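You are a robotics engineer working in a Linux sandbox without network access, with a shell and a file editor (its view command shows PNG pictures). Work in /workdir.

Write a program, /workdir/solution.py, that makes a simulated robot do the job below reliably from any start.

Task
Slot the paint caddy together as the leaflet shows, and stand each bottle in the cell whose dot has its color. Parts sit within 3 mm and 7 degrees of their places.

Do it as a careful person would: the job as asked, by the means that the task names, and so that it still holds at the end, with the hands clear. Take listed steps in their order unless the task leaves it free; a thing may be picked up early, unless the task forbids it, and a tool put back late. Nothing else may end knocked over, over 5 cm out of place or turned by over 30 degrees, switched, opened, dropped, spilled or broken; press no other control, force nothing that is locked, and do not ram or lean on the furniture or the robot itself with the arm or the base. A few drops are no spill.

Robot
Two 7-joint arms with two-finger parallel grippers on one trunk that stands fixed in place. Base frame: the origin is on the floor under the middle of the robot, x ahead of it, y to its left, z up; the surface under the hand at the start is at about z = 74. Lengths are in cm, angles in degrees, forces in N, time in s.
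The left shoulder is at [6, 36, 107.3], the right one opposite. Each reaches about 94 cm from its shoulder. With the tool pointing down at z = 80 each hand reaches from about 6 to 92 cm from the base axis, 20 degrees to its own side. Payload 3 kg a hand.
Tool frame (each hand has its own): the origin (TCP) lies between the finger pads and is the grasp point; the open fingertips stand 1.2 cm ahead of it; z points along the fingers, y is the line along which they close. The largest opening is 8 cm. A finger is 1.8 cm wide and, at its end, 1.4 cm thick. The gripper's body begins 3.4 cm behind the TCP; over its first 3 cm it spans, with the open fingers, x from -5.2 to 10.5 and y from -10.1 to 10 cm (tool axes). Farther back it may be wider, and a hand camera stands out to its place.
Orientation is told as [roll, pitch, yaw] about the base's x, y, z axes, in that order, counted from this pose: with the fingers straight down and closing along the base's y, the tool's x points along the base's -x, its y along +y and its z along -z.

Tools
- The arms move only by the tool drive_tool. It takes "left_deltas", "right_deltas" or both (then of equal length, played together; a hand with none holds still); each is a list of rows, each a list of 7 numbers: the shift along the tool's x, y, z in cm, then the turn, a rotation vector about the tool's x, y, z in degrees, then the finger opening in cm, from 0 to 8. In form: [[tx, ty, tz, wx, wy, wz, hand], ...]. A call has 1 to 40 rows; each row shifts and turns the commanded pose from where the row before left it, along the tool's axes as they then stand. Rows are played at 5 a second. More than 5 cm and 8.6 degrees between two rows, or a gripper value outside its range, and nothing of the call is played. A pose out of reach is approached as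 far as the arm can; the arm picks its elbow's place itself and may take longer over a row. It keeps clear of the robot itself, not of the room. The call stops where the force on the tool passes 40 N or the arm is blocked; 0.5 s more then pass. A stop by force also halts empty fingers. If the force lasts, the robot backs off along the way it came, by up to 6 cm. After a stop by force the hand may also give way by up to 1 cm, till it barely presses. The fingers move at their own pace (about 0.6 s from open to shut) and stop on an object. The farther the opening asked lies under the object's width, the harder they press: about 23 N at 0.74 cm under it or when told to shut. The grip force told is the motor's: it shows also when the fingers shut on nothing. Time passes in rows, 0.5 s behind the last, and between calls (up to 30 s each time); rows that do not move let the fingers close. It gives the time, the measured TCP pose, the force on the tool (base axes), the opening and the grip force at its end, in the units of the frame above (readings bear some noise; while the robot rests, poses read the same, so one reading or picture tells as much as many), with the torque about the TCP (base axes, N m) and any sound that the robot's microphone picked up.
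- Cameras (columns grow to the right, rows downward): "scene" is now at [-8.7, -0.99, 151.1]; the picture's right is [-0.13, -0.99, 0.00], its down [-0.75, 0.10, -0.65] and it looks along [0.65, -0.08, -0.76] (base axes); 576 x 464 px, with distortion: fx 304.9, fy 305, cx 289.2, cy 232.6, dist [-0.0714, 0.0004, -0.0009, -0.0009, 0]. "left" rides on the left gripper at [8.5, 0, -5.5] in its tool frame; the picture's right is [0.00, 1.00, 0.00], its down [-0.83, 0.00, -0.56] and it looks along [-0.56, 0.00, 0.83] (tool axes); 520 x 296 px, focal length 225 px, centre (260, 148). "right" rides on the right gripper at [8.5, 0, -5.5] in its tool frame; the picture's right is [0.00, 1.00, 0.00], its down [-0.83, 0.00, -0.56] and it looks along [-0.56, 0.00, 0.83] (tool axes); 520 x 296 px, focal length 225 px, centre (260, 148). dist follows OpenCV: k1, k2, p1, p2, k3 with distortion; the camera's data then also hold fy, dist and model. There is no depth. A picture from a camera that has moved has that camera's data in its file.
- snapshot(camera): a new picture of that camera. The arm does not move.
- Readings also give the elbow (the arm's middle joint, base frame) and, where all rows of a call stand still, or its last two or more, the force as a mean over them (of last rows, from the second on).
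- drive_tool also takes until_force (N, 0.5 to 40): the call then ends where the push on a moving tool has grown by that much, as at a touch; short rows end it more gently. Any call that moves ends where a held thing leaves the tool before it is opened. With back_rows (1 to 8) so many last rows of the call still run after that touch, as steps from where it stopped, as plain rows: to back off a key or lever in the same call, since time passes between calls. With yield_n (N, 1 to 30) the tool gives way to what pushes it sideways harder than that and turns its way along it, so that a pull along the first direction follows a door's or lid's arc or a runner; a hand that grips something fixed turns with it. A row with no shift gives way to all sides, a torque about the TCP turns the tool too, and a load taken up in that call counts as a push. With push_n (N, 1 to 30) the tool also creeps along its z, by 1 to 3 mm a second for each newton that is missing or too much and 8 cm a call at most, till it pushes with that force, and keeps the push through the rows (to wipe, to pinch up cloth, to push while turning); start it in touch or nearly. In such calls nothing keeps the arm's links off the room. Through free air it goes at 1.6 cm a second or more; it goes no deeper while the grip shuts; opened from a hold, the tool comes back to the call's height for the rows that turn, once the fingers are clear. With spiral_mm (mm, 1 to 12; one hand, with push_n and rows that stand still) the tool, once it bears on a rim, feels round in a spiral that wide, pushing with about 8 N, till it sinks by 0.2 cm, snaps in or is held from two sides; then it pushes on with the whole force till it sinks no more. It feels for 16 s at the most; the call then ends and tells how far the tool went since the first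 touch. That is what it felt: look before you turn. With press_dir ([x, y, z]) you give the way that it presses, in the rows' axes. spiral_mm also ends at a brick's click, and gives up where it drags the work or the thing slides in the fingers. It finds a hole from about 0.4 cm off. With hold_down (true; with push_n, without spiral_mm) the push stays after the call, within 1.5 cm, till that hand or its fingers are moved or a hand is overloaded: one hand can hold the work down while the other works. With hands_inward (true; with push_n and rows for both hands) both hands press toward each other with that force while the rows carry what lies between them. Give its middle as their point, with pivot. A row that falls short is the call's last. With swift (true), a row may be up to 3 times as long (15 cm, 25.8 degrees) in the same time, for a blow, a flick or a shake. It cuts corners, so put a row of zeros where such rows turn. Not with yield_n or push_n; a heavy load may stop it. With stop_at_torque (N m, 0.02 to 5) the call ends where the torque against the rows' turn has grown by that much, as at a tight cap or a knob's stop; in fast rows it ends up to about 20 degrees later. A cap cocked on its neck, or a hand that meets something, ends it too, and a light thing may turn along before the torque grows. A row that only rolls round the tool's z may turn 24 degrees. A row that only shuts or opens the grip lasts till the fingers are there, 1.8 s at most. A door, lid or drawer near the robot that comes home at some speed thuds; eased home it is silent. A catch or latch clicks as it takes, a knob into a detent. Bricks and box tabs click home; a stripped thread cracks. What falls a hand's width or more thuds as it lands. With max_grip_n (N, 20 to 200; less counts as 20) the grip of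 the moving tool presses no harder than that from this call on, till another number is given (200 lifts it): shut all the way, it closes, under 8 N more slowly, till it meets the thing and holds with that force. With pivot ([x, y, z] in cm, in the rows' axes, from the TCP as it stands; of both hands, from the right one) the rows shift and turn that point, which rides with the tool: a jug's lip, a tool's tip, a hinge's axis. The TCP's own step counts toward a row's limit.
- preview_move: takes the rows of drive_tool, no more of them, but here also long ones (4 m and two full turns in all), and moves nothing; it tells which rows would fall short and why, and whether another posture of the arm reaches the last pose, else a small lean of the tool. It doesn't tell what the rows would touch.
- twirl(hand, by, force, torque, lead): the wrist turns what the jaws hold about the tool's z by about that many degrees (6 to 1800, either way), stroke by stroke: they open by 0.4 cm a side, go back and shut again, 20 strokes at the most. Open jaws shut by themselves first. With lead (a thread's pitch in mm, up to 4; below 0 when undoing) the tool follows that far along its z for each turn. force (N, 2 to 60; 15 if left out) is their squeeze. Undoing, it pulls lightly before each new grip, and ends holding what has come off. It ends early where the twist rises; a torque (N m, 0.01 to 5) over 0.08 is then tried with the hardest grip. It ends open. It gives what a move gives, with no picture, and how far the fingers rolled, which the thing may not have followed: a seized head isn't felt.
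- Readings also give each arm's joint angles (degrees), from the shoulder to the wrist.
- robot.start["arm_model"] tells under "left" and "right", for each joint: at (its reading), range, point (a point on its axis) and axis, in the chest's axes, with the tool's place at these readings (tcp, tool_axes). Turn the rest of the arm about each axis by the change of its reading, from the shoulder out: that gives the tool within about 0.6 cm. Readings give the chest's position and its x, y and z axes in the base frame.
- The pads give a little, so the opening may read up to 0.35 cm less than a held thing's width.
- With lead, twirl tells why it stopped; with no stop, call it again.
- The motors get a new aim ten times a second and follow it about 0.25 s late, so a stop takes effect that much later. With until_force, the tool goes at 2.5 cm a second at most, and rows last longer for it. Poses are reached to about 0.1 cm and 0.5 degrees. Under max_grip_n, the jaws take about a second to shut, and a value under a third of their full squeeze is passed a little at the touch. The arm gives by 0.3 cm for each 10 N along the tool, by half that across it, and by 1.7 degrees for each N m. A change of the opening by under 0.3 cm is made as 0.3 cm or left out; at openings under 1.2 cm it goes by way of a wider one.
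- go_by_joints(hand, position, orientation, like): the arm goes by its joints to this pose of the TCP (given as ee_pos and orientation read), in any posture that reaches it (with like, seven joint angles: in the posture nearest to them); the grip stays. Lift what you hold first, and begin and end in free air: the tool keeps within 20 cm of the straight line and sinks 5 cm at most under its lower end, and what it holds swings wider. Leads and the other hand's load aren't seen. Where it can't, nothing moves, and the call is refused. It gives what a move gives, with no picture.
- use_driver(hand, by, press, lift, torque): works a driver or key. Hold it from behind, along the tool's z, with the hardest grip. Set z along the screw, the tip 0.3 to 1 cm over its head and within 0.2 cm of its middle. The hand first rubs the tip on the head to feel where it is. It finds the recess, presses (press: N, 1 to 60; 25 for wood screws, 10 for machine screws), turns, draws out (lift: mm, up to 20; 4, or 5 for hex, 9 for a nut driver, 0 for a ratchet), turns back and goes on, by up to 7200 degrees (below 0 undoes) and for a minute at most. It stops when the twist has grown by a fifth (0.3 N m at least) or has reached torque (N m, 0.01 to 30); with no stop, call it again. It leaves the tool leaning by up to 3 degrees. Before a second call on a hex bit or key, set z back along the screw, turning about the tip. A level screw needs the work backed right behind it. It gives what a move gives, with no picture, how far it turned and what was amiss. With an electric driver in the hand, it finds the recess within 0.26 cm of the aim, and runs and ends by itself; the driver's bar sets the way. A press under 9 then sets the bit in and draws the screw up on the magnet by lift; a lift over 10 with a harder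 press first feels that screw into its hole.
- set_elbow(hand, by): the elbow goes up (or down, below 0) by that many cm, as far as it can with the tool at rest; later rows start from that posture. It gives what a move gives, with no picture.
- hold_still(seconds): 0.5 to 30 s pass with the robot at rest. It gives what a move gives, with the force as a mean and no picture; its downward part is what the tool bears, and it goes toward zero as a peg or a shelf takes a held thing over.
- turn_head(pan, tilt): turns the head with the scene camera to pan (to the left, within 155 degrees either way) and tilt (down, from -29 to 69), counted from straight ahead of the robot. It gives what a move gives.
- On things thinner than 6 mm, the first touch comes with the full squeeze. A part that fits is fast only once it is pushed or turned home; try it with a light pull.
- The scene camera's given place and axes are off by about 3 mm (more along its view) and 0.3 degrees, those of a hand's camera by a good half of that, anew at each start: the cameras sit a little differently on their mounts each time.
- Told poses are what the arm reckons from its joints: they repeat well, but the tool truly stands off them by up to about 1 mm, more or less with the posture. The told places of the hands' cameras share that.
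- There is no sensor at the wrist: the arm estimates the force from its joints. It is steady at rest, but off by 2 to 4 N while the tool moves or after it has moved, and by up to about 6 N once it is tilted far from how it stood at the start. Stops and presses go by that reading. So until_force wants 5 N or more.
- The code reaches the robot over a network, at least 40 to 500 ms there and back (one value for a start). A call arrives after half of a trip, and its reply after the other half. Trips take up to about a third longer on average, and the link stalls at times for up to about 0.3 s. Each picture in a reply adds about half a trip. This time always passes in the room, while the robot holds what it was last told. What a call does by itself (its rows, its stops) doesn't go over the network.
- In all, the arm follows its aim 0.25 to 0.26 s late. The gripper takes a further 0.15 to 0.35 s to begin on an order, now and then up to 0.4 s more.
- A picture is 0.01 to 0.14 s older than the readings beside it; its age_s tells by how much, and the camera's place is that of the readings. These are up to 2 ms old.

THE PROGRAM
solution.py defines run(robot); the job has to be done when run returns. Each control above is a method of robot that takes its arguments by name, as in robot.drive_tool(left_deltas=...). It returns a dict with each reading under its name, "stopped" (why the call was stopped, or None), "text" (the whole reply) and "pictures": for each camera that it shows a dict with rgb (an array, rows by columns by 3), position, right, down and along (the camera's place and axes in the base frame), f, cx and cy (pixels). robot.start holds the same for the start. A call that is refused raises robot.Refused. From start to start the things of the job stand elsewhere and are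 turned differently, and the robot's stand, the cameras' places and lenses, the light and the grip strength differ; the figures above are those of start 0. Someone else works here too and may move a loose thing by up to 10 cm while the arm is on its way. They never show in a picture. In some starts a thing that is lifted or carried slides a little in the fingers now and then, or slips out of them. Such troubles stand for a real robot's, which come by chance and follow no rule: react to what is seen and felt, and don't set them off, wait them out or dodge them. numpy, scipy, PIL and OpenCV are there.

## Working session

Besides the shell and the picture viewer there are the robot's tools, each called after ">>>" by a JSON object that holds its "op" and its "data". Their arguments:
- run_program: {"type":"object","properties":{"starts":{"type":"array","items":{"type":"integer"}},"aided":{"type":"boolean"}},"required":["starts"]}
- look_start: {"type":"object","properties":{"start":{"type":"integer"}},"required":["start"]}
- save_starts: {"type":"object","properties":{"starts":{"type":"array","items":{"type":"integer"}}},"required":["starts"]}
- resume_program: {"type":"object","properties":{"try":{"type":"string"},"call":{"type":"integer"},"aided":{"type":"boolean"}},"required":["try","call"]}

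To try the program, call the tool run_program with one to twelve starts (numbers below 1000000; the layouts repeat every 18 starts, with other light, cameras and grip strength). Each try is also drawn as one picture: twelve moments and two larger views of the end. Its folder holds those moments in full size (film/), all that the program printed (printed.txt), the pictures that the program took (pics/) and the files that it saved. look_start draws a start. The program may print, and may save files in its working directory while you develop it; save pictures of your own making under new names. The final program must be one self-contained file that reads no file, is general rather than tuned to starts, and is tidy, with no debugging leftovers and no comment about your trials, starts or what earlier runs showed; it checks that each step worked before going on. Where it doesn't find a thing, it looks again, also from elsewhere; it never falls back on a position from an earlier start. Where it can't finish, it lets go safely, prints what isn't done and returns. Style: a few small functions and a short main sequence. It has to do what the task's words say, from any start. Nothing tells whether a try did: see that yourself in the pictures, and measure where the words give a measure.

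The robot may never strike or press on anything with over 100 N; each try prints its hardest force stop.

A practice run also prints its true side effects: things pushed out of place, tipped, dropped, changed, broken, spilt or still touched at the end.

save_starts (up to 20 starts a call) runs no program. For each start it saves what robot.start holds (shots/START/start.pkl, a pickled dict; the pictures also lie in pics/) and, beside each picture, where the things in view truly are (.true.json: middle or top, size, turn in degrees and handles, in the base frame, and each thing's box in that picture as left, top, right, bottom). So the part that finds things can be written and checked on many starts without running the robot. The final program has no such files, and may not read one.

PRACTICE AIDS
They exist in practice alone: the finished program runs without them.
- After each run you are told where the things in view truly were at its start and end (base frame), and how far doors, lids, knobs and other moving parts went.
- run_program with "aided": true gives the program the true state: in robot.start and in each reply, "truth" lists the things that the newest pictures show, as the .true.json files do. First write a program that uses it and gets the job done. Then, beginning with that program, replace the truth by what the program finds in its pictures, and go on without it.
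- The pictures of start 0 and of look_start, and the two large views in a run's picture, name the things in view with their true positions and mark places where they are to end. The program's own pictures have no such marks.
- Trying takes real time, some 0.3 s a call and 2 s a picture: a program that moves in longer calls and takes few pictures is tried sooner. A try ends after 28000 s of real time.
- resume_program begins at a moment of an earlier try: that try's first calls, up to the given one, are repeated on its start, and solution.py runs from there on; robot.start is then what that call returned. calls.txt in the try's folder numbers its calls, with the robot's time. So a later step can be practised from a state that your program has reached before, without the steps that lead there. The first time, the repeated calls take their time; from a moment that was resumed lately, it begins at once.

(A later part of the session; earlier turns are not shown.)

>>> {"op": "run_program", "data": {"starts": [207,208,209,210,211,212,213,214,215,216,217,218]}}

```text
start 207: the program ran to its end; ended at 1066 s after 496 calls; force stops 0; side effects: none; picture: runs/036_start207/film.png
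truly, at the start (base frame, cm): short caddy divider middle [56.7, 13.5, 77.7], turned 0.0 degrees; short caddy divider middle [71.7, 13.5, 77.7], turned 0.0 degrees; short caddy divider middle [56.7, 18.0, 77.7], turned 0.0 degrees; short caddy divider middle [71.7, 18.0, 77.7], turned 0.0 degrees; short caddy divider middle [56.7, 22.5, 77.7], turned 0.0 degrees; short caddy divider middle [71.7, 22.5, 77.7], turned 0.0 degrees; long caddy side middle [64.9, 27.0, 77.3], turned 0.0 degrees; long caddy side middle [64.9, 31.5, 77.3], turned 0.0 degrees; caddy handle panel middle [77.4, -8.0, 82.2], turned -90.0 degrees; sealed red acrylic bottle middle [49.0, -35.1, 79.9], turned -65.0 degrees; sealed orange acrylic bottle middle [54.4, -24.0, 79.9], turned -86.0 degrees; sealed yellow acrylic bottle middle [58.2, -43.1, 79.9], turned -14.0 degrees; sealed green acrylic bottle middle [65.8, -51.0, 79.0], turned -114.0 degrees; sealed teal acrylic bottle middle [78.5, -32.3, 79.9], turned -168.0 degrees; sealed blue acrylic bottle middle [75.5, -25.8, 79.9], turned -29.0 degrees; sealed purple acrylic bottle middle [51.4, -15.6, 79.9], turned -28.0 degrees
truly, at the end (base frame, cm): short caddy divider middle [64.4, -11.6, 78.3], turned 0.0 degrees; short caddy divider middle [64.4, -16.0, 78.3], turned 0.0 degrees; short caddy divider middle [64.4, -2.8, 78.3], turned 0.0 degrees; short caddy divider middle [64.4, -7.2, 78.3], turned 0.0 degrees; short caddy divider middle [64.4, 6.0, 78.3], turned 0.0 degrees; short caddy divider middle [64.4, 1.6, 78.3], turned 0.0 degrees; long caddy side middle [68.8, -5.0, 78.7], turned -90.0 degrees; long caddy side middle [60.0, -5.0, 78.7], turned -90.0 degrees; caddy handle panel middle [64.4, -5.0, 83.6], turned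 -90.0 degrees; sealed red acrylic bottle middle [62.1, 3.9, 81.3], turned 51.0 degrees; sealed orange acrylic bottle middle [62.3, -0.6, 81.3], turned 34.0 degrees; sealed yellow acrylic bottle middle [62.3, -4.9, 81.3], turned -44.0 degrees; sealed green acrylic bottle middle [62.2, -9.4, 81.3], turned -173.0 degrees; sealed teal acrylic bottle middle [62.1, -13.7, 81.3], turned -78.0 degrees; sealed blue acrylic bottle middle [66.5, 3.9, 81.3], turned -59.0 degrees; sealed purple acrylic bottle middle [66.6, -0.6, 81.3], turned -84.0 degrees
Setback: the bottle slipped out of the fingers
The caddy is built, and each bottle stands in the cell of its colour.

start 208: the program ran to its end; ended at 978 s after 483 calls; force stops 0; side effects: none; picture: runs/036_start208/film.png
truly, at the start (base frame, cm): short caddy divider middle [61.7, 13.5, 77.7], turned 0.0 degrees; short caddy divider middle [76.7, 13.5, 77.7], turned 0.0 degrees; short caddy divider middle [61.7, 18.0, 77.7], turned 0.0 degrees; short caddy divider middle [76.7, 18.0, 77.7], turned 0.0 degrees; short caddy divider middle [61.7, 22.5, 77.7], turned 0.0 degrees; short caddy divider middle [76.7, 22.5, 77.7], turned 0.0 degrees; long caddy side middle [69.9, 27.0, 77.3], turned 0.0 degrees; long caddy side middle [69.9, 31.5, 77.3], turned 0.0 degrees; caddy handle panel middle [82.4, -8.0, 82.2], turned -90.0 degrees; sealed red acrylic bottle middle [55.5, -4.0, 79.9], turned 84.0 degrees; sealed orange acrylic bottle middle [57.6, -29.8, 79.9], turned 100.0 degrees; sealed yellow acrylic bottle middle [84.1, -38.6, 79.9], turned -104.0 degrees; sealed green acrylic bottle middle [64.4, -52.1, 75.7], turned -179.0 degrees; sealed teal acrylic bottle middle [82.4, -33.0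, 79.9], turned 23.0 degrees; sealed blue acrylic bottle middle [74.2, -23.6, 79.9], turned 141.0 degrees; sealed purple acrylic bottle middle [73.4, -31.2, 79.9], turned -51.0 degrees
truly, at the end (base frame, cm): short caddy divider middle [69.5, -11.7, 78.3], turned 0.0 degrees; short caddy divider middle [69.5, -16.1, 78.3], turned 0.0 degrees; short caddy divider middle [69.5, -7.3, 78.3], turned -180.0 degrees; short caddy divider middle [69.5, -2.9, 78.3], turned -180.0 degrees; short caddy divider middle [69.5, 1.5, 78.3], turned 0.0 degrees; short caddy divider middle [69.5, 5.9, 78.3], turned 0.0 degrees; long caddy side middle [73.9, -5.0, 78.7], turned 90.0 degrees; long caddy side middle [65.1, -5.1, 78.7], turned -90.0 degrees; caddy handle panel middle [69.5, -5.1, 83.6], turned -90.0 degrees; sealed red acrylic bottle middle [67.2, 3.8, 81.3], turned 143.0 degrees; sealed orange acrylic bottle middle [67.4, -0.7, 81.3], turned 39.0 degrees; sealed yellow acrylic bottle middle [67.4, -5.1, 81.3], turned -134.0 degrees; sealed green acrylic bottle middle [67.4, -9.5, 81.3], turned -26.0 degrees; sealed teal acrylic bottle middle [67.2, -13.9, 81.3], turned 82.0 degrees; sealed blue acrylic bottle middle [71.7, 3.8, 81.3], turned 111.0 degrees; sealed purple acrylic bottle middle [71.7, -0.7, 81.3], turned -112.0 degrees
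The caddy is built, and each bottle stands in the cell of its colour.

start 209: the program ran to its end; ended at 1415 s after 673 calls; force stops 0; side effects: none; picture: runs/036_start209/film.png
truly, at the start (base frame, cm): short caddy divider middle [61.7, 23.5, 77.7], turned 0.0 degrees; short caddy divider middle [76.7, 23.5, 77.7], turned 0.0 degrees; short caddy divider middle [61.7, 28.0, 77.7], turned 0.0 degrees; short caddy divider middle [76.7, 28.0, 77.7], turned 0.0 degrees; short caddy divider middle [61.7, 32.5, 77.7], turned 0.0 degrees; short caddy divider middle [76.7, 32.5, 77.7], turned 0.0 degrees; long caddy side middle [69.9, 37.0, 77.3], turned 0.0 degrees; long caddy side middle [69.9, 41.5, 77.3], turned 0.0 degrees; caddy handle panel middle [82.4, 2.0, 82.2], turned -90.0 degrees; sealed red acrylic bottle middle [57.3, 6.6, 79.9], turned 101.0 degrees; sealed orange acrylic bottle middle [59.4, -14.0, 79.9], turned -86.0 degrees; sealed yellow acrylic bottle middle [79.1, -42.4, 75.7], turned 177.0 degrees; sealed green acrylic bottle middle [65.2, -33.6, 79.9], turned 9.0 degrees; sealed teal acrylic bottle middle [57.8, -21.4, 79.9], turned 142.0 degrees; sealed blue acrylic bottle middle [92.1, -24.8, 75.7], turned 92.0 degrees; sealed purple acrylic bottle middle [57.6, -3.7, 79.9], turned 115.0 degrees
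truly, at the end (base frame, cm): short caddy divider middle [69.7, -1.7, 78.3], turned 0.0 degrees; short caddy divider middle [69.7, -6.1, 78.3], turned 0.0 degrees; short caddy divider middle [69.7, 2.7, 78.3], turned -180.0 degrees; short caddy divider middle [69.6, 7.1, 78.3], turned -180.0 degrees; short caddy divider middle [69.6, 11.5, 78.3], turned -180.0 degrees; short caddy divider middle [69.6, 15.9, 78.3], turned 0.0 degrees; long caddy side middle [74.1, 4.9, 78.7], turned -90.0 degrees; long caddy side middle [65.3, 4.8, 78.7], turned -90.0 degrees; caddy handle panel middle [69.6, 4.9, 83.6], turned -90.0 degrees; sealed red acrylic bottle middle [67.3, 13.7, 81.3], turned 12.0 degrees; sealed orange acrylic bottle middle [67.5, 9.3, 81.3], turned 4.0 degrees; sealed yellow acrylic bottle middle [67.5, 4.9, 81.3], turned -116.0 degrees; sealed green acrylic bottle middle [67.5, 0.6, 81.3], turned -50.0 degrees; sealed teal acrylic bottle middle [67.4, -3.9, 81.3], turned -68.0 degrees; sealed blue acrylic bottle middle [71.8, 13.8, 81.3], turned 162.0 degrees; sealed purple acrylic bottle middle [71.9, 9.3, 81.3], turned 168.0 degrees
Setback: no bottle can be reached
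The caddy is built, and each bottle stands in the cell of its colour.

start 210: the program ran to its end; ended at 1011 s after 492 calls; force stops 0; side effects: none; picture: runs/036_start210/film.png
truly, at the start (base frame, cm): short caddy divider middle [56.7, 23.5, 77.7], turned 0.0 degrees; short caddy divider middle [71.7, 23.5, 77.7], turned 0.0 degrees; short caddy divider middle [56.7, 28.0, 77.7], turned 0.0 degrees; short caddy divider middle [71.7, 28.0, 77.7], turned 0.0 degrees; short caddy divider middle [56.7, 32.5, 77.7], turned 0.0 degrees; short caddy divider middle [71.7, 32.5, 77.7], turned 0.0 degrees; long caddy side middle [64.9, 37.0, 77.3], turned 0.0 degrees; long caddy side middle [64.9, 41.5, 77.3], turned 0.0 degrees; caddy handle panel middle [77.4, 2.0, 82.2], turned -90.0 degrees; sealed red acrylic bottle middle [51.3, 12.8, 79.9], turned 120.0 degrees; sealed orange acrylic bottle middle [52.7, -12.3, 79.9], turned 8.0 degrees; sealed yellow acrylic bottle middle [60.0, -28.0, 79.9], turned -33.0 degrees; sealed green acrylic bottle middle [52.7, -31.8, 79.9], turned 97.0 degrees; sealed teal acrylic bottle middle [68.9, -27.9, 79.9], turned 90.0 degrees; sealed blue acrylic bottle middle [86.4, -22.0, 75.7], turned 90.0 degrees; sealed purple acrylic bottle middle [74.6, -15.2, 79.9], turned -164.0 degrees
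truly, at the end (base frame, cm): short caddy divider middle [64.4, -1.6, 78.3], turned 0.0 degrees; short caddy divider middle [64.4, -6.0, 78.3], turned 0.0 degrees; short caddy divider middle [64.4, 7.2, 78.3], turned 0.0 degrees; short caddy divider middle [64.4, 2.8, 78.3], turned 0.0 degrees; short caddy divider middle [64.3, 11.6, 78.3], turned 0.0 degrees; short caddy divider middle [64.3, 16.0, 78.3], turned 0.0 degrees; long caddy side middle [68.8, 5.0, 78.7], turned -90.0 degrees; long caddy side middle [60.0, 5.0, 78.7], turned -90.0 degrees; caddy handle panel middle [64.4, 5.0, 83.6], turned -90.0 degrees; sealed red acrylic bottle middle [62.1, 13.7, 81.3], turned -180.0 degrees; sealed orange acrylic bottle middle [62.1, 9.4, 81.3], turned -52.0 degrees; sealed yellow acrylic bottle middle [62.2, 5.1, 81.3], turned -93.0 degrees; sealed green acrylic bottle middle [62.2, 0.6, 81.3], turned 37.0 degrees; sealed teal acrylic bottle middle [62.2, -3.7, 81.3], turned -120.0 degrees; sealed blue acrylic bottle middle [66.6, 13.9, 81.3], turned 105.0 degrees; sealed purple acrylic bottle middle [66.6, 9.4, 81.3], turned 137.0 degrees
Setback: the hand met something on its way to the bottle
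The caddy is built, and each bottle stands in the cell of its colour.

start 211: the program ran to its end; ended at 1822 s after 840 calls; force stops 0; side effects: none; picture: runs/036_start211/film.png
truly, at the start (base frame, cm): short caddy divider middle [51.7, 23.5, 77.7], turned 0.0 degrees; short caddy divider middle [66.7, 23.5, 77.7], turned 0.0 degrees; short caddy divider middle [51.7, 28.0, 77.7], turned 0.0 degrees; short caddy divider middle [66.7, 28.0, 77.7], turned 0.0 degrees; short caddy divider middle [51.7, 32.5, 77.7], turned 0.0 degrees; short caddy divider middle [66.7, 32.5, 77.7], turned 0.0 degrees; long caddy side middle [59.9, 37.0, 77.3], turned 0.0 degrees; long caddy side middle [59.9, 41.5, 77.3], turned 0.0 degrees; caddy handle panel middle [72.4, 2.0, 82.2], turned -90.0 degrees; sealed red acrylic bottle middle [49.0, -4.0, 79.9], turned 89.0 degrees; sealed orange acrylic bottle middle [51.0, -19.3, 79.9], turned -6.0 degrees; sealed yellow acrylic bottle middle [68.9, -34.0, 79.9], turned -135.0 degrees; sealed green acrylic bottle middle [47.0, -30.1, 79.9], turned -151.0 degrees; sealed teal acrylic bottle middle [82.8, -26.8, 75.7], turned 88.0 degrees; sealed blue acrylic bottle middle [43.5, -10.1, 79.9], turned -84.0 degrees; sealed purple acrylic bottle middle [64.8, -27.8, 79.9], turned -41.0 degrees
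truly, at the end (base frame, cm): short caddy divider middle [59.4, -1.6, 78.3], turned 0.0 degrees; short caddy divider middle [59.4, -6.0, 78.3], turned -180.0 degrees; short caddy divider middle [59.4, 7.2, 78.3], turned 0.0 degrees; short caddy divider middle [59.4, 2.8, 78.3], turned 0.0 degrees; short caddy divider middle [59.4, 11.6, 78.3], turned 0.0 degrees; short caddy divider middle [59.4, 16.0, 78.3], turned 0.0 degrees; long caddy side middle [63.8, 5.0, 78.7], turned 90.0 degrees; long caddy side middle [55.0, 5.0, 78.7], turned -90.0 degrees; caddy handle panel middle [59.4, 5.1, 83.6], turned -90.0 degrees; sealed red acrylic bottle middle [57.1, 13.9, 81.3], turned 179.0 degrees; sealed orange acrylic bottle middle [57.2, 9.4, 81.3], turned 108.0 degrees; sealed yellow acrylic bottle middle [57.3, 5.0, 81.3], turned 165.0 degrees; sealed green acrylic bottle middle [57.0, 0.6, 81.3], turned -33.0 degrees; sealed teal acrylic bottle middle [57.3, -3.8, 81.3], turned 109.0 degrees; sealed blue acrylic bottle middle [61.5, 13.9, 81.3], turned 38.0 degrees; sealed purple acrylic bottle middle [61.7, 9.5, 81.3], turned -101.0 degrees
Setback: the divider slipped out of the fingers
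Setback: the side slipped out of the fingers
Setback: the bottle slipped out of the fingers
Setback: the bottle slipped out of the fingers
Setback: the bottle slipped out of the fingers
Setback: the bottle slipped out of the fingers
Setback: the bottle slipped out of the fingers
The caddy is built, and each bottle stands in the cell of its colour.

start 212: the program ran to its end; ended at 847 s after 443 calls; force stops 0; side effects: none; picture: runs/036_start212/film.png
truly, at the start (base frame, cm): short caddy divider middle [51.7, 28.5, 77.7], turned 0.0 degrees; short caddy divider middle [66.7, 28.5, 77.7], turned 0.0 degrees; short caddy divider middle [51.7, 33.0, 77.7], turned 0.0 degrees; short caddy divider middle [66.7, 33.0, 77.7], turned 0.0 degrees; short caddy divider middle [51.7, 37.5, 77.7], turned 0.0 degrees; short caddy divider middle [66.7, 37.5, 77.7], turned 0.0 degrees; long caddy side middle [59.9, 42.0, 77.3], turned 0.0 degrees; long caddy side middle [59.9, 46.5, 77.3], turned 0.0 degrees; caddy handle panel middle [72.4, 7.0, 82.2], turned -90.0 degrees; sealed red acrylic bottle middle [44.4, -2.9, 79.9], turned 168.0 degrees; sealed orange acrylic bottle middle [49.4, -9.0, 79.9], turned -86.0 degrees; sealed yellow acrylic bottle middle [62.2, -26.2, 79.9], turned 160.0 degrees; sealed green acrylic bottle middle [51.3, -24.1, 79.9], turned 178.0 degrees; sealed teal acrylic bottle middle [62.8, -17.3, 79.9], turned 72.0 degrees; sealed blue acrylic bottle middle [72.2, -10.9, 79.9], turned -17.0 degrees; sealed purple acrylic bottle middle [43.5, 6.0, 79.9], turned 117.0 degrees
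truly, at the end (base frame, cm): short caddy divider middle [59.4, 3.4, 78.3], turned 0.0 degrees; short caddy divider middle [59.4, -1.0, 78.3], turned 0.0 degrees; short caddy divider middle [59.4, 12.2, 78.3], turned 0.0 degrees; short caddy divider middle [59.4, 7.8, 78.3], turned 0.0 degrees; short caddy divider middle [59.4, 21.0, 78.3], turned 0.0 degrees; short caddy divider middle [59.4, 16.6, 78.3], turned 0.0 degrees; long caddy side middle [63.8, 9.9, 78.7], turned -90.0 degrees; long caddy side middle [55.0, 10.0, 78.7], turned -90.0 degrees; caddy handle panel middle [59.5, 10.0, 83.6], turned -90.0 degrees; sealed red acrylic bottle middle [57.2, 18.7, 81.3], turned -131.0 degrees; sealed orange acrylic bottle middle [57.3, 14.4, 81.3], turned 3.0 degrees; sealed yellow acrylic bottle middle [57.3, 10.0, 81.3], turned 70.0 degrees; sealed green acrylic bottle middle [57.3, 5.7, 81.3], turned 119.0 degrees; sealed teal acrylic bottle middle [57.1, 1.3, 81.3], turned 162.0 degrees; sealed blue acrylic bottle middle [61.6, 18.9, 81.3], turned -47.0 degrees; sealed purple acrylic bottle middle [61.6, 14.4, 81.3], turned -153.0 degrees
The caddy is built, and each bottle stands in the cell of its colour.

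start 213: the program ran to its end; ended at 1260 s after 568 calls; force stops 0; side effects: none; picture: runs/036_start213/film.png
truly, at the start (base frame, cm): short caddy divider middle [51.7, 18.5, 77.7], turned 0.0 degrees; short caddy divider middle [66.7, 18.5, 77.7], turned 0.0 degrees; short caddy divider middle [51.7, 23.0, 77.7], turned 0.0 degrees; short caddy divider middle [66.7, 23.0, 77.7], turned 0.0 degrees; short caddy divider middle [51.7, 27.5, 77.7], turned 0.0 degrees; short caddy divider middle [66.7, 27.5, 77.7], turned 0.0 degrees; long caddy side middle [59.9, 32.0, 77.3], turned 0.0 degrees; long caddy side middle [59.9, 36.5, 77.3], turned 0.0 degrees; caddy handle panel middle [72.4, -3.0, 82.2], turned -90.0 degrees; sealed red acrylic bottle middle [48.0, 5.1, 79.9], turned -162.0 degrees; sealed orange acrylic bottle middle [49.4, -19.0, 79.9], turned -86.0 degrees; sealed yellow acrylic bottle middle [64.0, -43.8, 79.0], turned 167.0 degrees; sealed green acrylic bottle middle [49.7, -37.6, 79.9], turned 30.0 degrees; sealed teal acrylic bottle middle [47.6, -25.3, 79.9], turned -64.0 degrees; sealed blue acrylic bottle middle [71.1, -19.5, 79.9], turned 76.0 degrees; sealed purple acrylic bottle middle [82.5, -30.9, 75.7], turned -88.0 degrees
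truly, at the end (base frame, cm): short caddy divider middle [59.4, -6.5, 78.3], turned 180.0 degrees; short caddy divider middle [59.4, -10.9, 78.3], turned 0.0 degrees; short caddy divider middle [59.5, 2.3, 78.3], turned 0.0 degrees; short caddy divider middle [59.5, -2.1, 78.3], turned 0.0 degrees; short caddy divider middle [59.6, 11.1, 78.3], turned 0.0 degrees; short caddy divider middle [59.5, 6.7, 78.3], turned 180.0 degrees; long caddy side middle [63.9, 0.1, 78.7], turned 90.0 degrees; long caddy side middle [55.1, 0.1, 78.7], turned -90.0 degrees; caddy handle panel middle [59.5, 0.1, 83.6], turned -90.0 degrees; sealed red acrylic bottle middle [57.4, 9.0, 81.3], turned -132.0 degrees; sealed orange acrylic bottle middle [57.5, 4.4, 81.3], turned 153.0 degrees; sealed yellow acrylic bottle middle [57.4, 0.0, 81.3], turned 139.0 degrees; sealed green acrylic bottle middle [57.3, -4.3, 81.3], turned 0.0 degrees; sealed teal acrylic bottle middle [57.2, -8.6, 81.3], turned 56.0 degrees; sealed blue acrylic bottle middle [61.8, 8.9, 81.3], turned 45.0 degrees; sealed purple acrylic bottle middle [61.9, 4.5, 81.3], turned 54.0 degrees
Setback: the side slipped out of the fingers
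The caddy is built, and each bottle stands in the cell of its colour.

start 214: the program ran to its end; ended at 1011 s after 471 calls; force stops 0; side effects: none; picture: runs/036_start214/film.png
truly, at the start (base frame, cm): short caddy divider middle [46.7, 13.5, 77.7], turned 0.0 degrees; short caddy divider middle [61.7, 13.5, 77.7], turned 0.0 degrees; short caddy divider middle [46.7, 18.0, 77.7], turned 0.0 degrees; short caddy divider middle [61.7, 18.0, 77.7], turned 0.0 degrees; short caddy divider middle [46.7, 22.5, 77.7], turned 0.0 degrees; short caddy divider middle [61.7, 22.5, 77.7], turned 0.0 degrees; long caddy side middle [54.9, 27.0, 77.3], turned 0.0 degrees; long caddy side middle [54.9, 31.5, 77.3], turned 0.0 degrees; caddy handle panel middle [67.4, -8.0, 82.2], turned -90.0 degrees; sealed red acrylic bottle middle [39.4, -31.5, 79.9], turned 99.0 degrees; sealed orange acrylic bottle middle [43.7, -23.1, 79.9], turned -27.0 degrees; sealed yellow acrylic bottle middle [55.5, -40.5, 79.9], turned 180.0 degrees; sealed green acrylic bottle middle [47.1, -42.3, 79.9], turned 40.0 degrees; sealed teal acrylic bottle middle [64.9, -35.7, 79.9], turned 1.0 degrees; sealed blue acrylic bottle middle [65.4, -27.0, 79.9], turned -67.0 degrees; sealed purple acrylic bottle middle [40.0, -7.4, 79.9], turned -43.0 degrees
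truly, at the end (base frame, cm): short caddy divider middle [54.4, -11.7, 78.3], turned 180.0 degrees; short caddy divider middle [54.4, -16.0, 78.3], turned 0.0 degrees; short caddy divider middle [54.4, -2.9, 78.3], turned 180.0 degrees; short caddy divider middle [54.4, -7.3, 78.3], turned 0.0 degrees; short caddy divider middle [54.4, 6.0, 78.3], turned 0.0 degrees; short caddy divider middle [54.4, 1.5, 78.3], turned 0.0 degrees; long caddy side middle [58.8, -5.1, 78.7], turned 90.0 degrees; long caddy side middle [50.0, -5.1, 78.7], turned 90.0 degrees; caddy handle panel middle [54.4, -5.1, 83.6], turned -90.0 degrees; sealed yellow acrylic bottle middle [52.3, -5.1, 81.3], turned 150.0 degrees; sealed green acrylic bottle middle [52.2, -9.4, 81.3], turned 160.0 degrees; sealed teal acrylic bottle middle [52.1, -13.9, 81.3], turned 151.0 degrees; sealed blue acrylic bottle middle [56.6, 3.8, 81.3], turned -97.0 degrees; sealed purple acrylic bottle middle [56.7, -0.6, 81.3], turned -133.0 degrees; sealed pink acrylic bottle middle [56.7, -5.1, 81.3], turned -120.0 degrees; sealed white acrylic bottle middle [56.8, -9.5, 81.3], turned -112.0 degrees
The caddy is built, and each bottle stands in the cell of its colour.

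start 215: the program ran to its end; ended at 1111 s after 510 calls; force stops 0; side effects: none; picture: runs/036_start215/film.png
truly, at the start (base frame, cm): short caddy divider middle [51.7, 23.5, 77.7], turned 0.0 degrees; short caddy divider middle [66.7, 23.5, 77.7], turned 0.0 degrees; short caddy divider middle [51.7, 28.0, 77.7], turned 0.0 degrees; short caddy divider middle [66.7, 28.0, 77.7], turned 0.0 degrees; short caddy divider middle [51.7, 32.5, 77.7], turned 0.0 degrees; short caddy divider middle [66.7, 32.5, 77.7], turned 0.0 degrees; long caddy side middle [59.9, 37.0, 77.3], turned 0.0 degrees; long caddy side middle [59.9, 41.5, 77.3], turned 0.0 degrees; caddy handle panel middle [72.4, 2.0, 82.2], turned -90.0 degrees; sealed red acrylic bottle middle [44.4, -7.0, 79.9], turned 3.0 degrees; sealed orange acrylic bottle middle [47.6, -15.1, 79.9], turned 130.0 degrees; sealed yellow acrylic bottle middle [59.4, -33.8, 79.9], turned -153.0 degrees; sealed green acrylic bottle middle [70.6, -28.7, 79.9], turned -55.0 degrees; sealed teal acrylic bottle middle [69.5, -22.9, 79.9], turned -109.0 degrees; sealed blue acrylic bottle middle [45.5, 3.3, 79.9], turned 51.0 degrees; sealed purple acrylic bottle middle [63.4, -21.2, 79.9], turned -51.0 degrees
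truly, at the end (base frame, cm): short caddy divider middle [59.5, -1.6, 78.3], turned -180.0 degrees; short caddy divider middle [59.5, -6.0, 78.3], turned 0.0 degrees; short caddy divider middle [59.5, 7.2, 78.3], turned 0.0 degrees; short caddy divider middle [59.5, 2.8, 78.3], turned -180.0 degrees; short caddy divider middle [59.5, 16.0, 78.3], turned 0.0 degrees; short caddy divider middle [59.5, 11.6, 78.3], turned 0.0 degrees; long caddy side middle [63.9, 4.9, 78.7], turned 90.0 degrees; long caddy side middle [55.1, 4.9, 78.7], turned -90.0 degrees; caddy handle panel middle [59.5, 5.0, 83.6], turned -90.0 degrees; sealed red acrylic bottle middle [57.2, 13.8, 81.3], turned 97.0 degrees; sealed orange acrylic bottle middle [57.3, 9.4, 81.3], turned 11.0 degrees; sealed yellow acrylic bottle middle [57.4, 5.0, 81.3], turned 117.0 degrees; sealed green acrylic bottle middle [57.2, 0.6, 81.3], turned -115.0 degrees; sealed teal acrylic bottle middle [57.3, -3.8, 81.3], turned 41.0 degrees; sealed blue acrylic bottle middle [61.8, 13.8, 81.3], turned 172.0 degrees; sealed purple acrylic bottle middle [61.6, 9.4, 81.3], turned 68.0 degrees
Setback: the bottle slipped out of the fingers
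The caddy is built, and each bottle stands in the cell of its colour.

start 216: the program ran to its end; ended at 960 s after 464 calls; force stops 0; side effects: none; picture: runs/036_start216/film.png
truly, at the start (base frame, cm): short caddy divider middle [46.7, 18.5, 77.7], turned 0.0 degrees; short caddy divider middle [61.7, 18.5, 77.7], turned 0.0 degrees; short caddy divider middle [46.7, 23.0, 77.7], turned 0.0 degrees; short caddy divider middle [61.7, 23.0, 77.7], turned 0.0 degrees; short caddy divider middle [46.7, 27.5, 77.7], turned 0.0 degrees; short caddy divider middle [61.7, 27.5, 77.7], turned 0.0 degrees; long caddy side middle [54.9, 32.0, 77.3], turned 0.0 degrees; long caddy side middle [54.9, 36.5, 77.3], turned 0.0 degrees; caddy handle panel middle [67.4, -3.0, 82.2], turned -90.0 degrees; sealed red acrylic bottle middle [42.7, -32.4, 79.9], turned 81.0 degrees; sealed orange acrylic bottle middle [44.4, -19.0, 79.9], turned -86.0 degrees; sealed yellow acrylic bottle middle [45.8, -46.2, 79.0], turned -1.0 degrees; sealed green acrylic bottle middle [62.1, -45.3, 79.0], turned -7.0 degrees; sealed teal acrylic bottle middle [38.3, -39.6, 79.9], turned 95.0 degrees; sealed blue acrylic bottle middle [77.8, -32.7, 75.7], turned -91.0 degrees; sealed purple acrylic bottle middle [64.3, -32.0, 79.9], turned 13.0 degrees
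truly, at the end (base frame, cm): short caddy divider middle [54.5, -6.7, 78.3], turned 0.0 degrees; short caddy divider middle [54.5, -11.1, 78.3], turned 0.0 degrees; short caddy divider middle [54.4, 2.1, 78.3], turned 0.0 degrees; short caddy divider middle [54.4, -2.3, 78.3], turned -180.0 degrees; short caddy divider middle [54.3, 10.9, 78.3], turned 0.0 degrees; short caddy divider middle [54.3, 6.5, 78.3], turned 0.0 degrees; long caddy side middle [58.8, -0.1, 78.7], turned 90.0 degrees; long caddy side middle [50.0, -0.1, 78.7], turned -90.0 degrees; caddy handle panel middle [54.4, -0.1, 83.6], turned -89.0 degrees; sealed red acrylic bottle middle [52.1, 8.6, 81.3], turned 171.0 degrees; sealed orange acrylic bottle middle [52.0, 4.4, 81.3], turned 5.0 degrees; sealed yellow acrylic bottle middle [52.2, -0.2, 81.3], turned 150.0 degrees; sealed green acrylic bottle middle [52.3, -4.5, 81.3], turned -67.0 degrees; sealed teal acrylic bottle middle [52.1, -8.9, 81.3], turned -84.0 degrees; sealed blue acrylic bottle middle [56.7, 8.7, 81.3], turned 57.0 degrees; sealed purple acrylic bottle middle [56.5, 4.4, 81.3], turned -47.0 degrees
The caddy is built, and each bottle stands in the cell of its colour.

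start 217: the program ran to its end; ended at 1064 s after 516 calls; force stops 0; side effects: none; picture: runs/036_start217/film.png
truly, at the start (base frame, cm): short caddy divider middle [61.7, 13.5, 77.7], turned 0.0 degrees; short caddy divider middle [76.7, 13.5, 77.7], turned 0.0 degrees; short caddy divider middle [61.7, 18.0, 77.7], turned 0.0 degrees; short caddy divider middle [76.7, 18.0, 77.7], turned 0.0 degrees; short caddy divider middle [61.7, 22.5, 77.7], turned 0.0 degrees; short caddy divider middle [76.7, 22.5, 77.7], turned 0.0 degrees; long caddy side middle [69.9, 27.0, 77.3], turned 0.0 degrees; long caddy side middle [69.9, 31.5, 77.3], turned 0.0 degrees; caddy handle panel middle [82.4, -8.0, 82.2], turned -90.0 degrees; sealed red acrylic bottle middle [63.1, -36.4, 79.9], turned -140.0 degrees; sealed orange acrylic bottle middle [59.4, -24.0, 79.9], turned -86.0 degrees; sealed yellow acrylic bottle middle [61.6, -51.6, 75.7], turned -179.0 degrees; sealed green acrylic bottle middle [55.6, -38.8, 79.9], turned -178.0 degrees; sealed teal acrylic bottle middle [53.1, -24.5, 79.9], turned 75.0 degrees; sealed blue acrylic bottle middle [83.8, -32.7, 79.9], turned -166.0 degrees; sealed purple acrylic bottle middle [84.1, -26.7, 79.9], turned 97.0 degrees
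truly, at the end (base frame, cm): short caddy divider middle [69.4, -11.6, 78.3], turned 0.0 degrees; short caddy divider middle [69.4, -16.0, 78.3], turned 0.0 degrees; short caddy divider middle [69.4, -2.8, 78.3], turned 0.0 degrees; short caddy divider middle [69.4, -7.2, 78.3], turned 0.0 degrees; short caddy divider middle [69.4, 1.6, 78.3], turned 0.0 degrees; short caddy divider middle [69.4, 6.0, 78.3], turned 0.0 degrees; long caddy side middle [73.8, -5.1, 78.7], turned -90.0 degrees; long caddy side middle [65.0, -5.1, 78.7], turned -90.0 degrees; caddy handle panel middle [69.4, -5.1, 83.6], turned -90.0 degrees; sealed red acrylic bottle middle [67.1, 3.7, 81.3], turned -20.0 degrees; sealed orange acrylic bottle middle [67.3, -0.7, 81.3], turned 64.0 degrees; sealed yellow acrylic bottle middle [67.3, -5.1, 81.3], turned -71.0 degrees; sealed green acrylic bottle middle [67.4, -9.5, 81.3], turned 152.0 degrees; sealed teal acrylic bottle middle [67.1, -13.8, 81.3], turned -165.0 degrees; sealed blue acrylic bottle middle [71.5, 3.6, 81.3], turned -166.0 degrees; sealed purple acrylic bottle middle [71.7, -0.7, 81.3], turned -53.0 degrees
The caddy is built, and each bottle stands in the cell of its colour.

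start 218: the program ran to its end; ended at 1134 s after 531 calls; force stops 0; side effects: none; picture: runs/036_start218/film.png
truly, at the start (base frame, cm): short caddy divider middle [51.7, 13.5, 77.7], turned 0.0 degrees; short caddy divider middle [66.7, 13.5, 77.7], turned 0.0 degrees; short caddy divider middle [51.7, 18.0, 77.7], turned 0.0 degrees; short caddy divider middle [66.7, 18.0, 77.7], turned 0.0 degrees; short caddy divider middle [51.7, 22.5, 77.7], turned 0.0 degrees; short caddy divider middle [66.7, 22.5, 77.7], turned 0.0 degrees; long caddy side middle [59.9, 27.0, 77.3], turned 0.0 degrees; long caddy side middle [59.9, 31.5, 77.3], turned 0.0 degrees; caddy handle panel middle [72.4, -8.0, 82.2], turned -90.0 degrees; sealed red acrylic bottle middle [43.2, -3.7, 79.9], turned 123.0 degrees; sealed orange acrylic bottle middle [53.2, -23.9, 79.9], turned 124.0 degrees; sealed yellow acrylic bottle middle [58.0, -52.4, 79.0], turned 38.0 degrees; sealed green acrylic bottle middle [62.0, -52.6, 75.7], turned 180.0 degrees; sealed teal acrylic bottle middle [81.1, -33.5, 75.7], turned 90.0 degrees; sealed blue acrylic bottle middle [48.5, -10.9, 79.9], turned 11.0 degrees; sealed purple acrylic bottle middle [47.6, -31.2, 79.9], turned 85.0 degrees
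truly, at the end (base frame, cm): short caddy divider middle [59.5, -11.6, 78.3], turned -180.0 degrees; short caddy divider middle [59.5, -16.0, 78.3], turned -180.0 degrees; short caddy divider middle [59.5, -2.8, 78.3], turned -180.0 degrees; short caddy divider middle [59.5, -7.2, 78.3], turned -180.0 degrees; short caddy divider middle [59.5, 1.6, 78.3], turned 0.0 degrees; short caddy divider middle [59.5, 6.0, 78.3], turned 0.0 degrees; long caddy side middle [63.9, -5.0, 78.7], turned 90.0 degrees; long caddy side middle [55.1, -5.0, 78.7], turned -90.0 degrees; caddy handle panel middle [59.5, -5.0, 83.6], turned -90.0 degrees; sealed red acrylic bottle middle [57.2, 3.8, 81.3], turned -177.0 degrees; sealed orange acrylic bottle middle [57.4, -0.6, 81.3], turned 64.0 degrees; sealed yellow acrylic bottle middle [57.3, -5.0, 81.3], turned 8.0 degrees; sealed green acrylic bottle middle [57.4, -9.4, 81.3], turned 9.0 degrees; sealed teal acrylic bottle middle [57.3, -13.7, 81.3], turned 173.0 degrees; sealed blue acrylic bottle middle [61.6, 3.8, 81.3], turned 11.0 degrees; sealed purple acrylic bottle middle [61.8, -0.7, 81.3], turned 25.0 degrees
The caddy is built, and each bottle stands in the cell of its colour.
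```

```bash
cd /workdir && cat dev/t_end.py | head -50; python3 dev/t_end.py 036; python3 dev/t_dots.py 036; ls -la v/a.png v/b.png
```

```text
# t_end.py run : the caddy in the final survey of each start of a run
import sys, glob, json, re, numpy as np, cv2
tiles=[]
for d in sorted(glob.glob('/workdir/runs/%s_*'%sys.argv[1])):
    ps=sorted(glob.glob(d+'/pics/*.png'), key=lambda p:int(p.split('/')[-1].split('_')[0]))
    s=int(d.split('start')[-1])%18
    B=[(54.4,0),(69.4,-5),(59.4,-5),(69.4,-10),(69.4,0),(59.4,0),(59.4,-10),(74.4,-5),(59.4,-5),(64.4,-5),(69.4,-5),(69.4,5),(64.4,5),(59.4,5),(59.4,10),(59.4,0),(54.4,-5),(59.4,5)][s]
    p=ps[-5]; im=cv2.imread(p); j=json.load(open(p[:-3]+'json'))
    R=np.array([j['right'],j['down'],j['along']]); e=np.array(j['position'])
    # rectify on the plane of the caps
    u,v=np.meshgrid(np.linspace(14,-14,420),np.linspace(7,-7,210))
    P=np.dstack([B[0]+v,B[1]+u,np.full(u.shape,86.3)]); c=(P-e)@R.T
    m=(j['f']*c[...,:2]/c[...,2:]+(j['cx'],j['cy'])).astype(np.float32)
    t=cv2.remap(im,m,None,cv2.INTER_CUBIC); cv2.putText(t,d.split('/')[-1],(3,14),0,0.5,(0,255,255),1); tiles.append(t)
while len(tiles)%3: tiles.append(tiles[0]*0)
cv2.imwrite('/workdir/v/a.png',np.vstack([np.hstack(tiles[i:i+3]) for i in range(0,len(tiles),3)]))
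-rw-r--r-- 1 agent agent 1647829 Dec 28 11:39 v/a.png
-rw-r--r-- 1 agent agent 1733240 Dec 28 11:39 v/b.png
```

View /workdir/v/a.png

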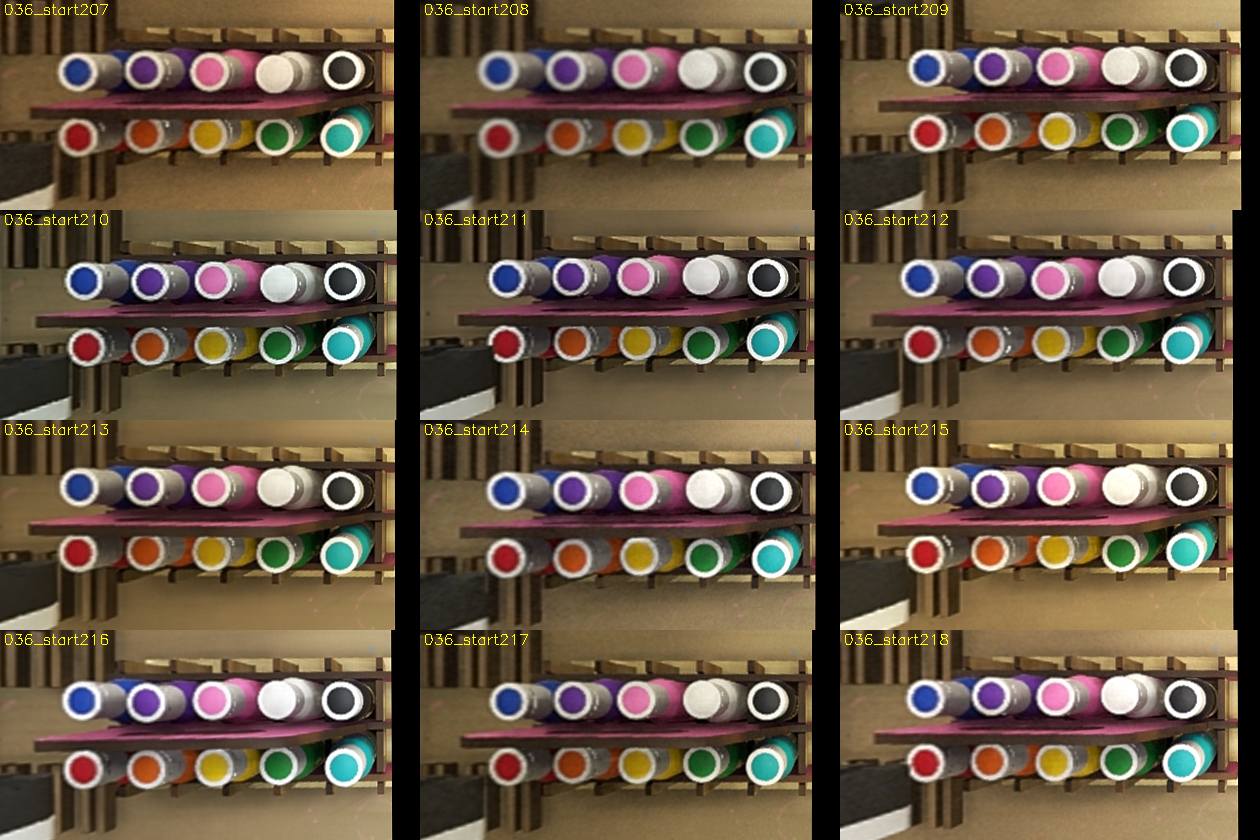

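View /workdir/v/b.png

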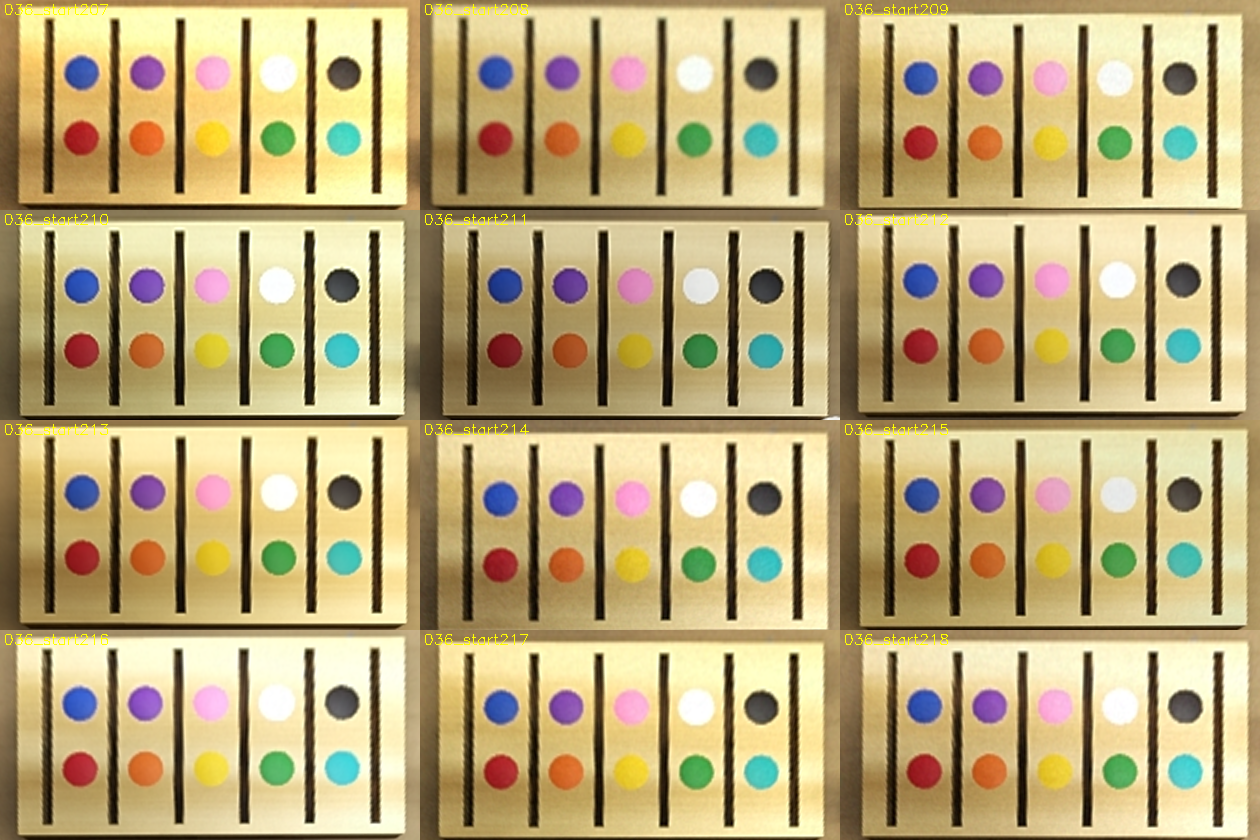

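```bash
cd /workdir; ls runs/036_start210; cat dev/t_list.py; grep -n -i "stop\|touch\|push" runs/036_start210/calls.txt | head -20; echo; head -5 runs/036_start210/calls.txt; cmp solution.py dev/final_d.py && echo same
```

```text
calls.txt
film
film.png
pics
printed.txt
solution.py
import sys,glob,json,numpy as np
d='/workdir/runs/'+sys.argv[1]
calls=[l.split() for l in open(d+'/calls.txt')]
snaps=[(int(c[0]),c[1]) for c in calls if c[-1]=='snapshot']
ps=sorted(glob.glob(d+'/pics/*.png'), key=lambda p:int(p.split('/')[-1].split('_')[0]))[3:]
out=[]
for (n,t),p in zip(snaps,ps):
    j=json.load(open(p[:-3]+'json'))
    if int(sys.argv[2])<n<int(sys.argv[3]): out.append('%d %s %s'%(n,p.split('/')[-1][:5],','.join('%.0f'%v for v in j['position'])) if j['position'][2]<103 else '.')
print(' | '.join(out))

1 2.6 s drive_tool
2 4.9 s drive_tool
3 5.1 s snapshot
4 5.4 s snapshot
5 13.2 s drive_tool
same
```

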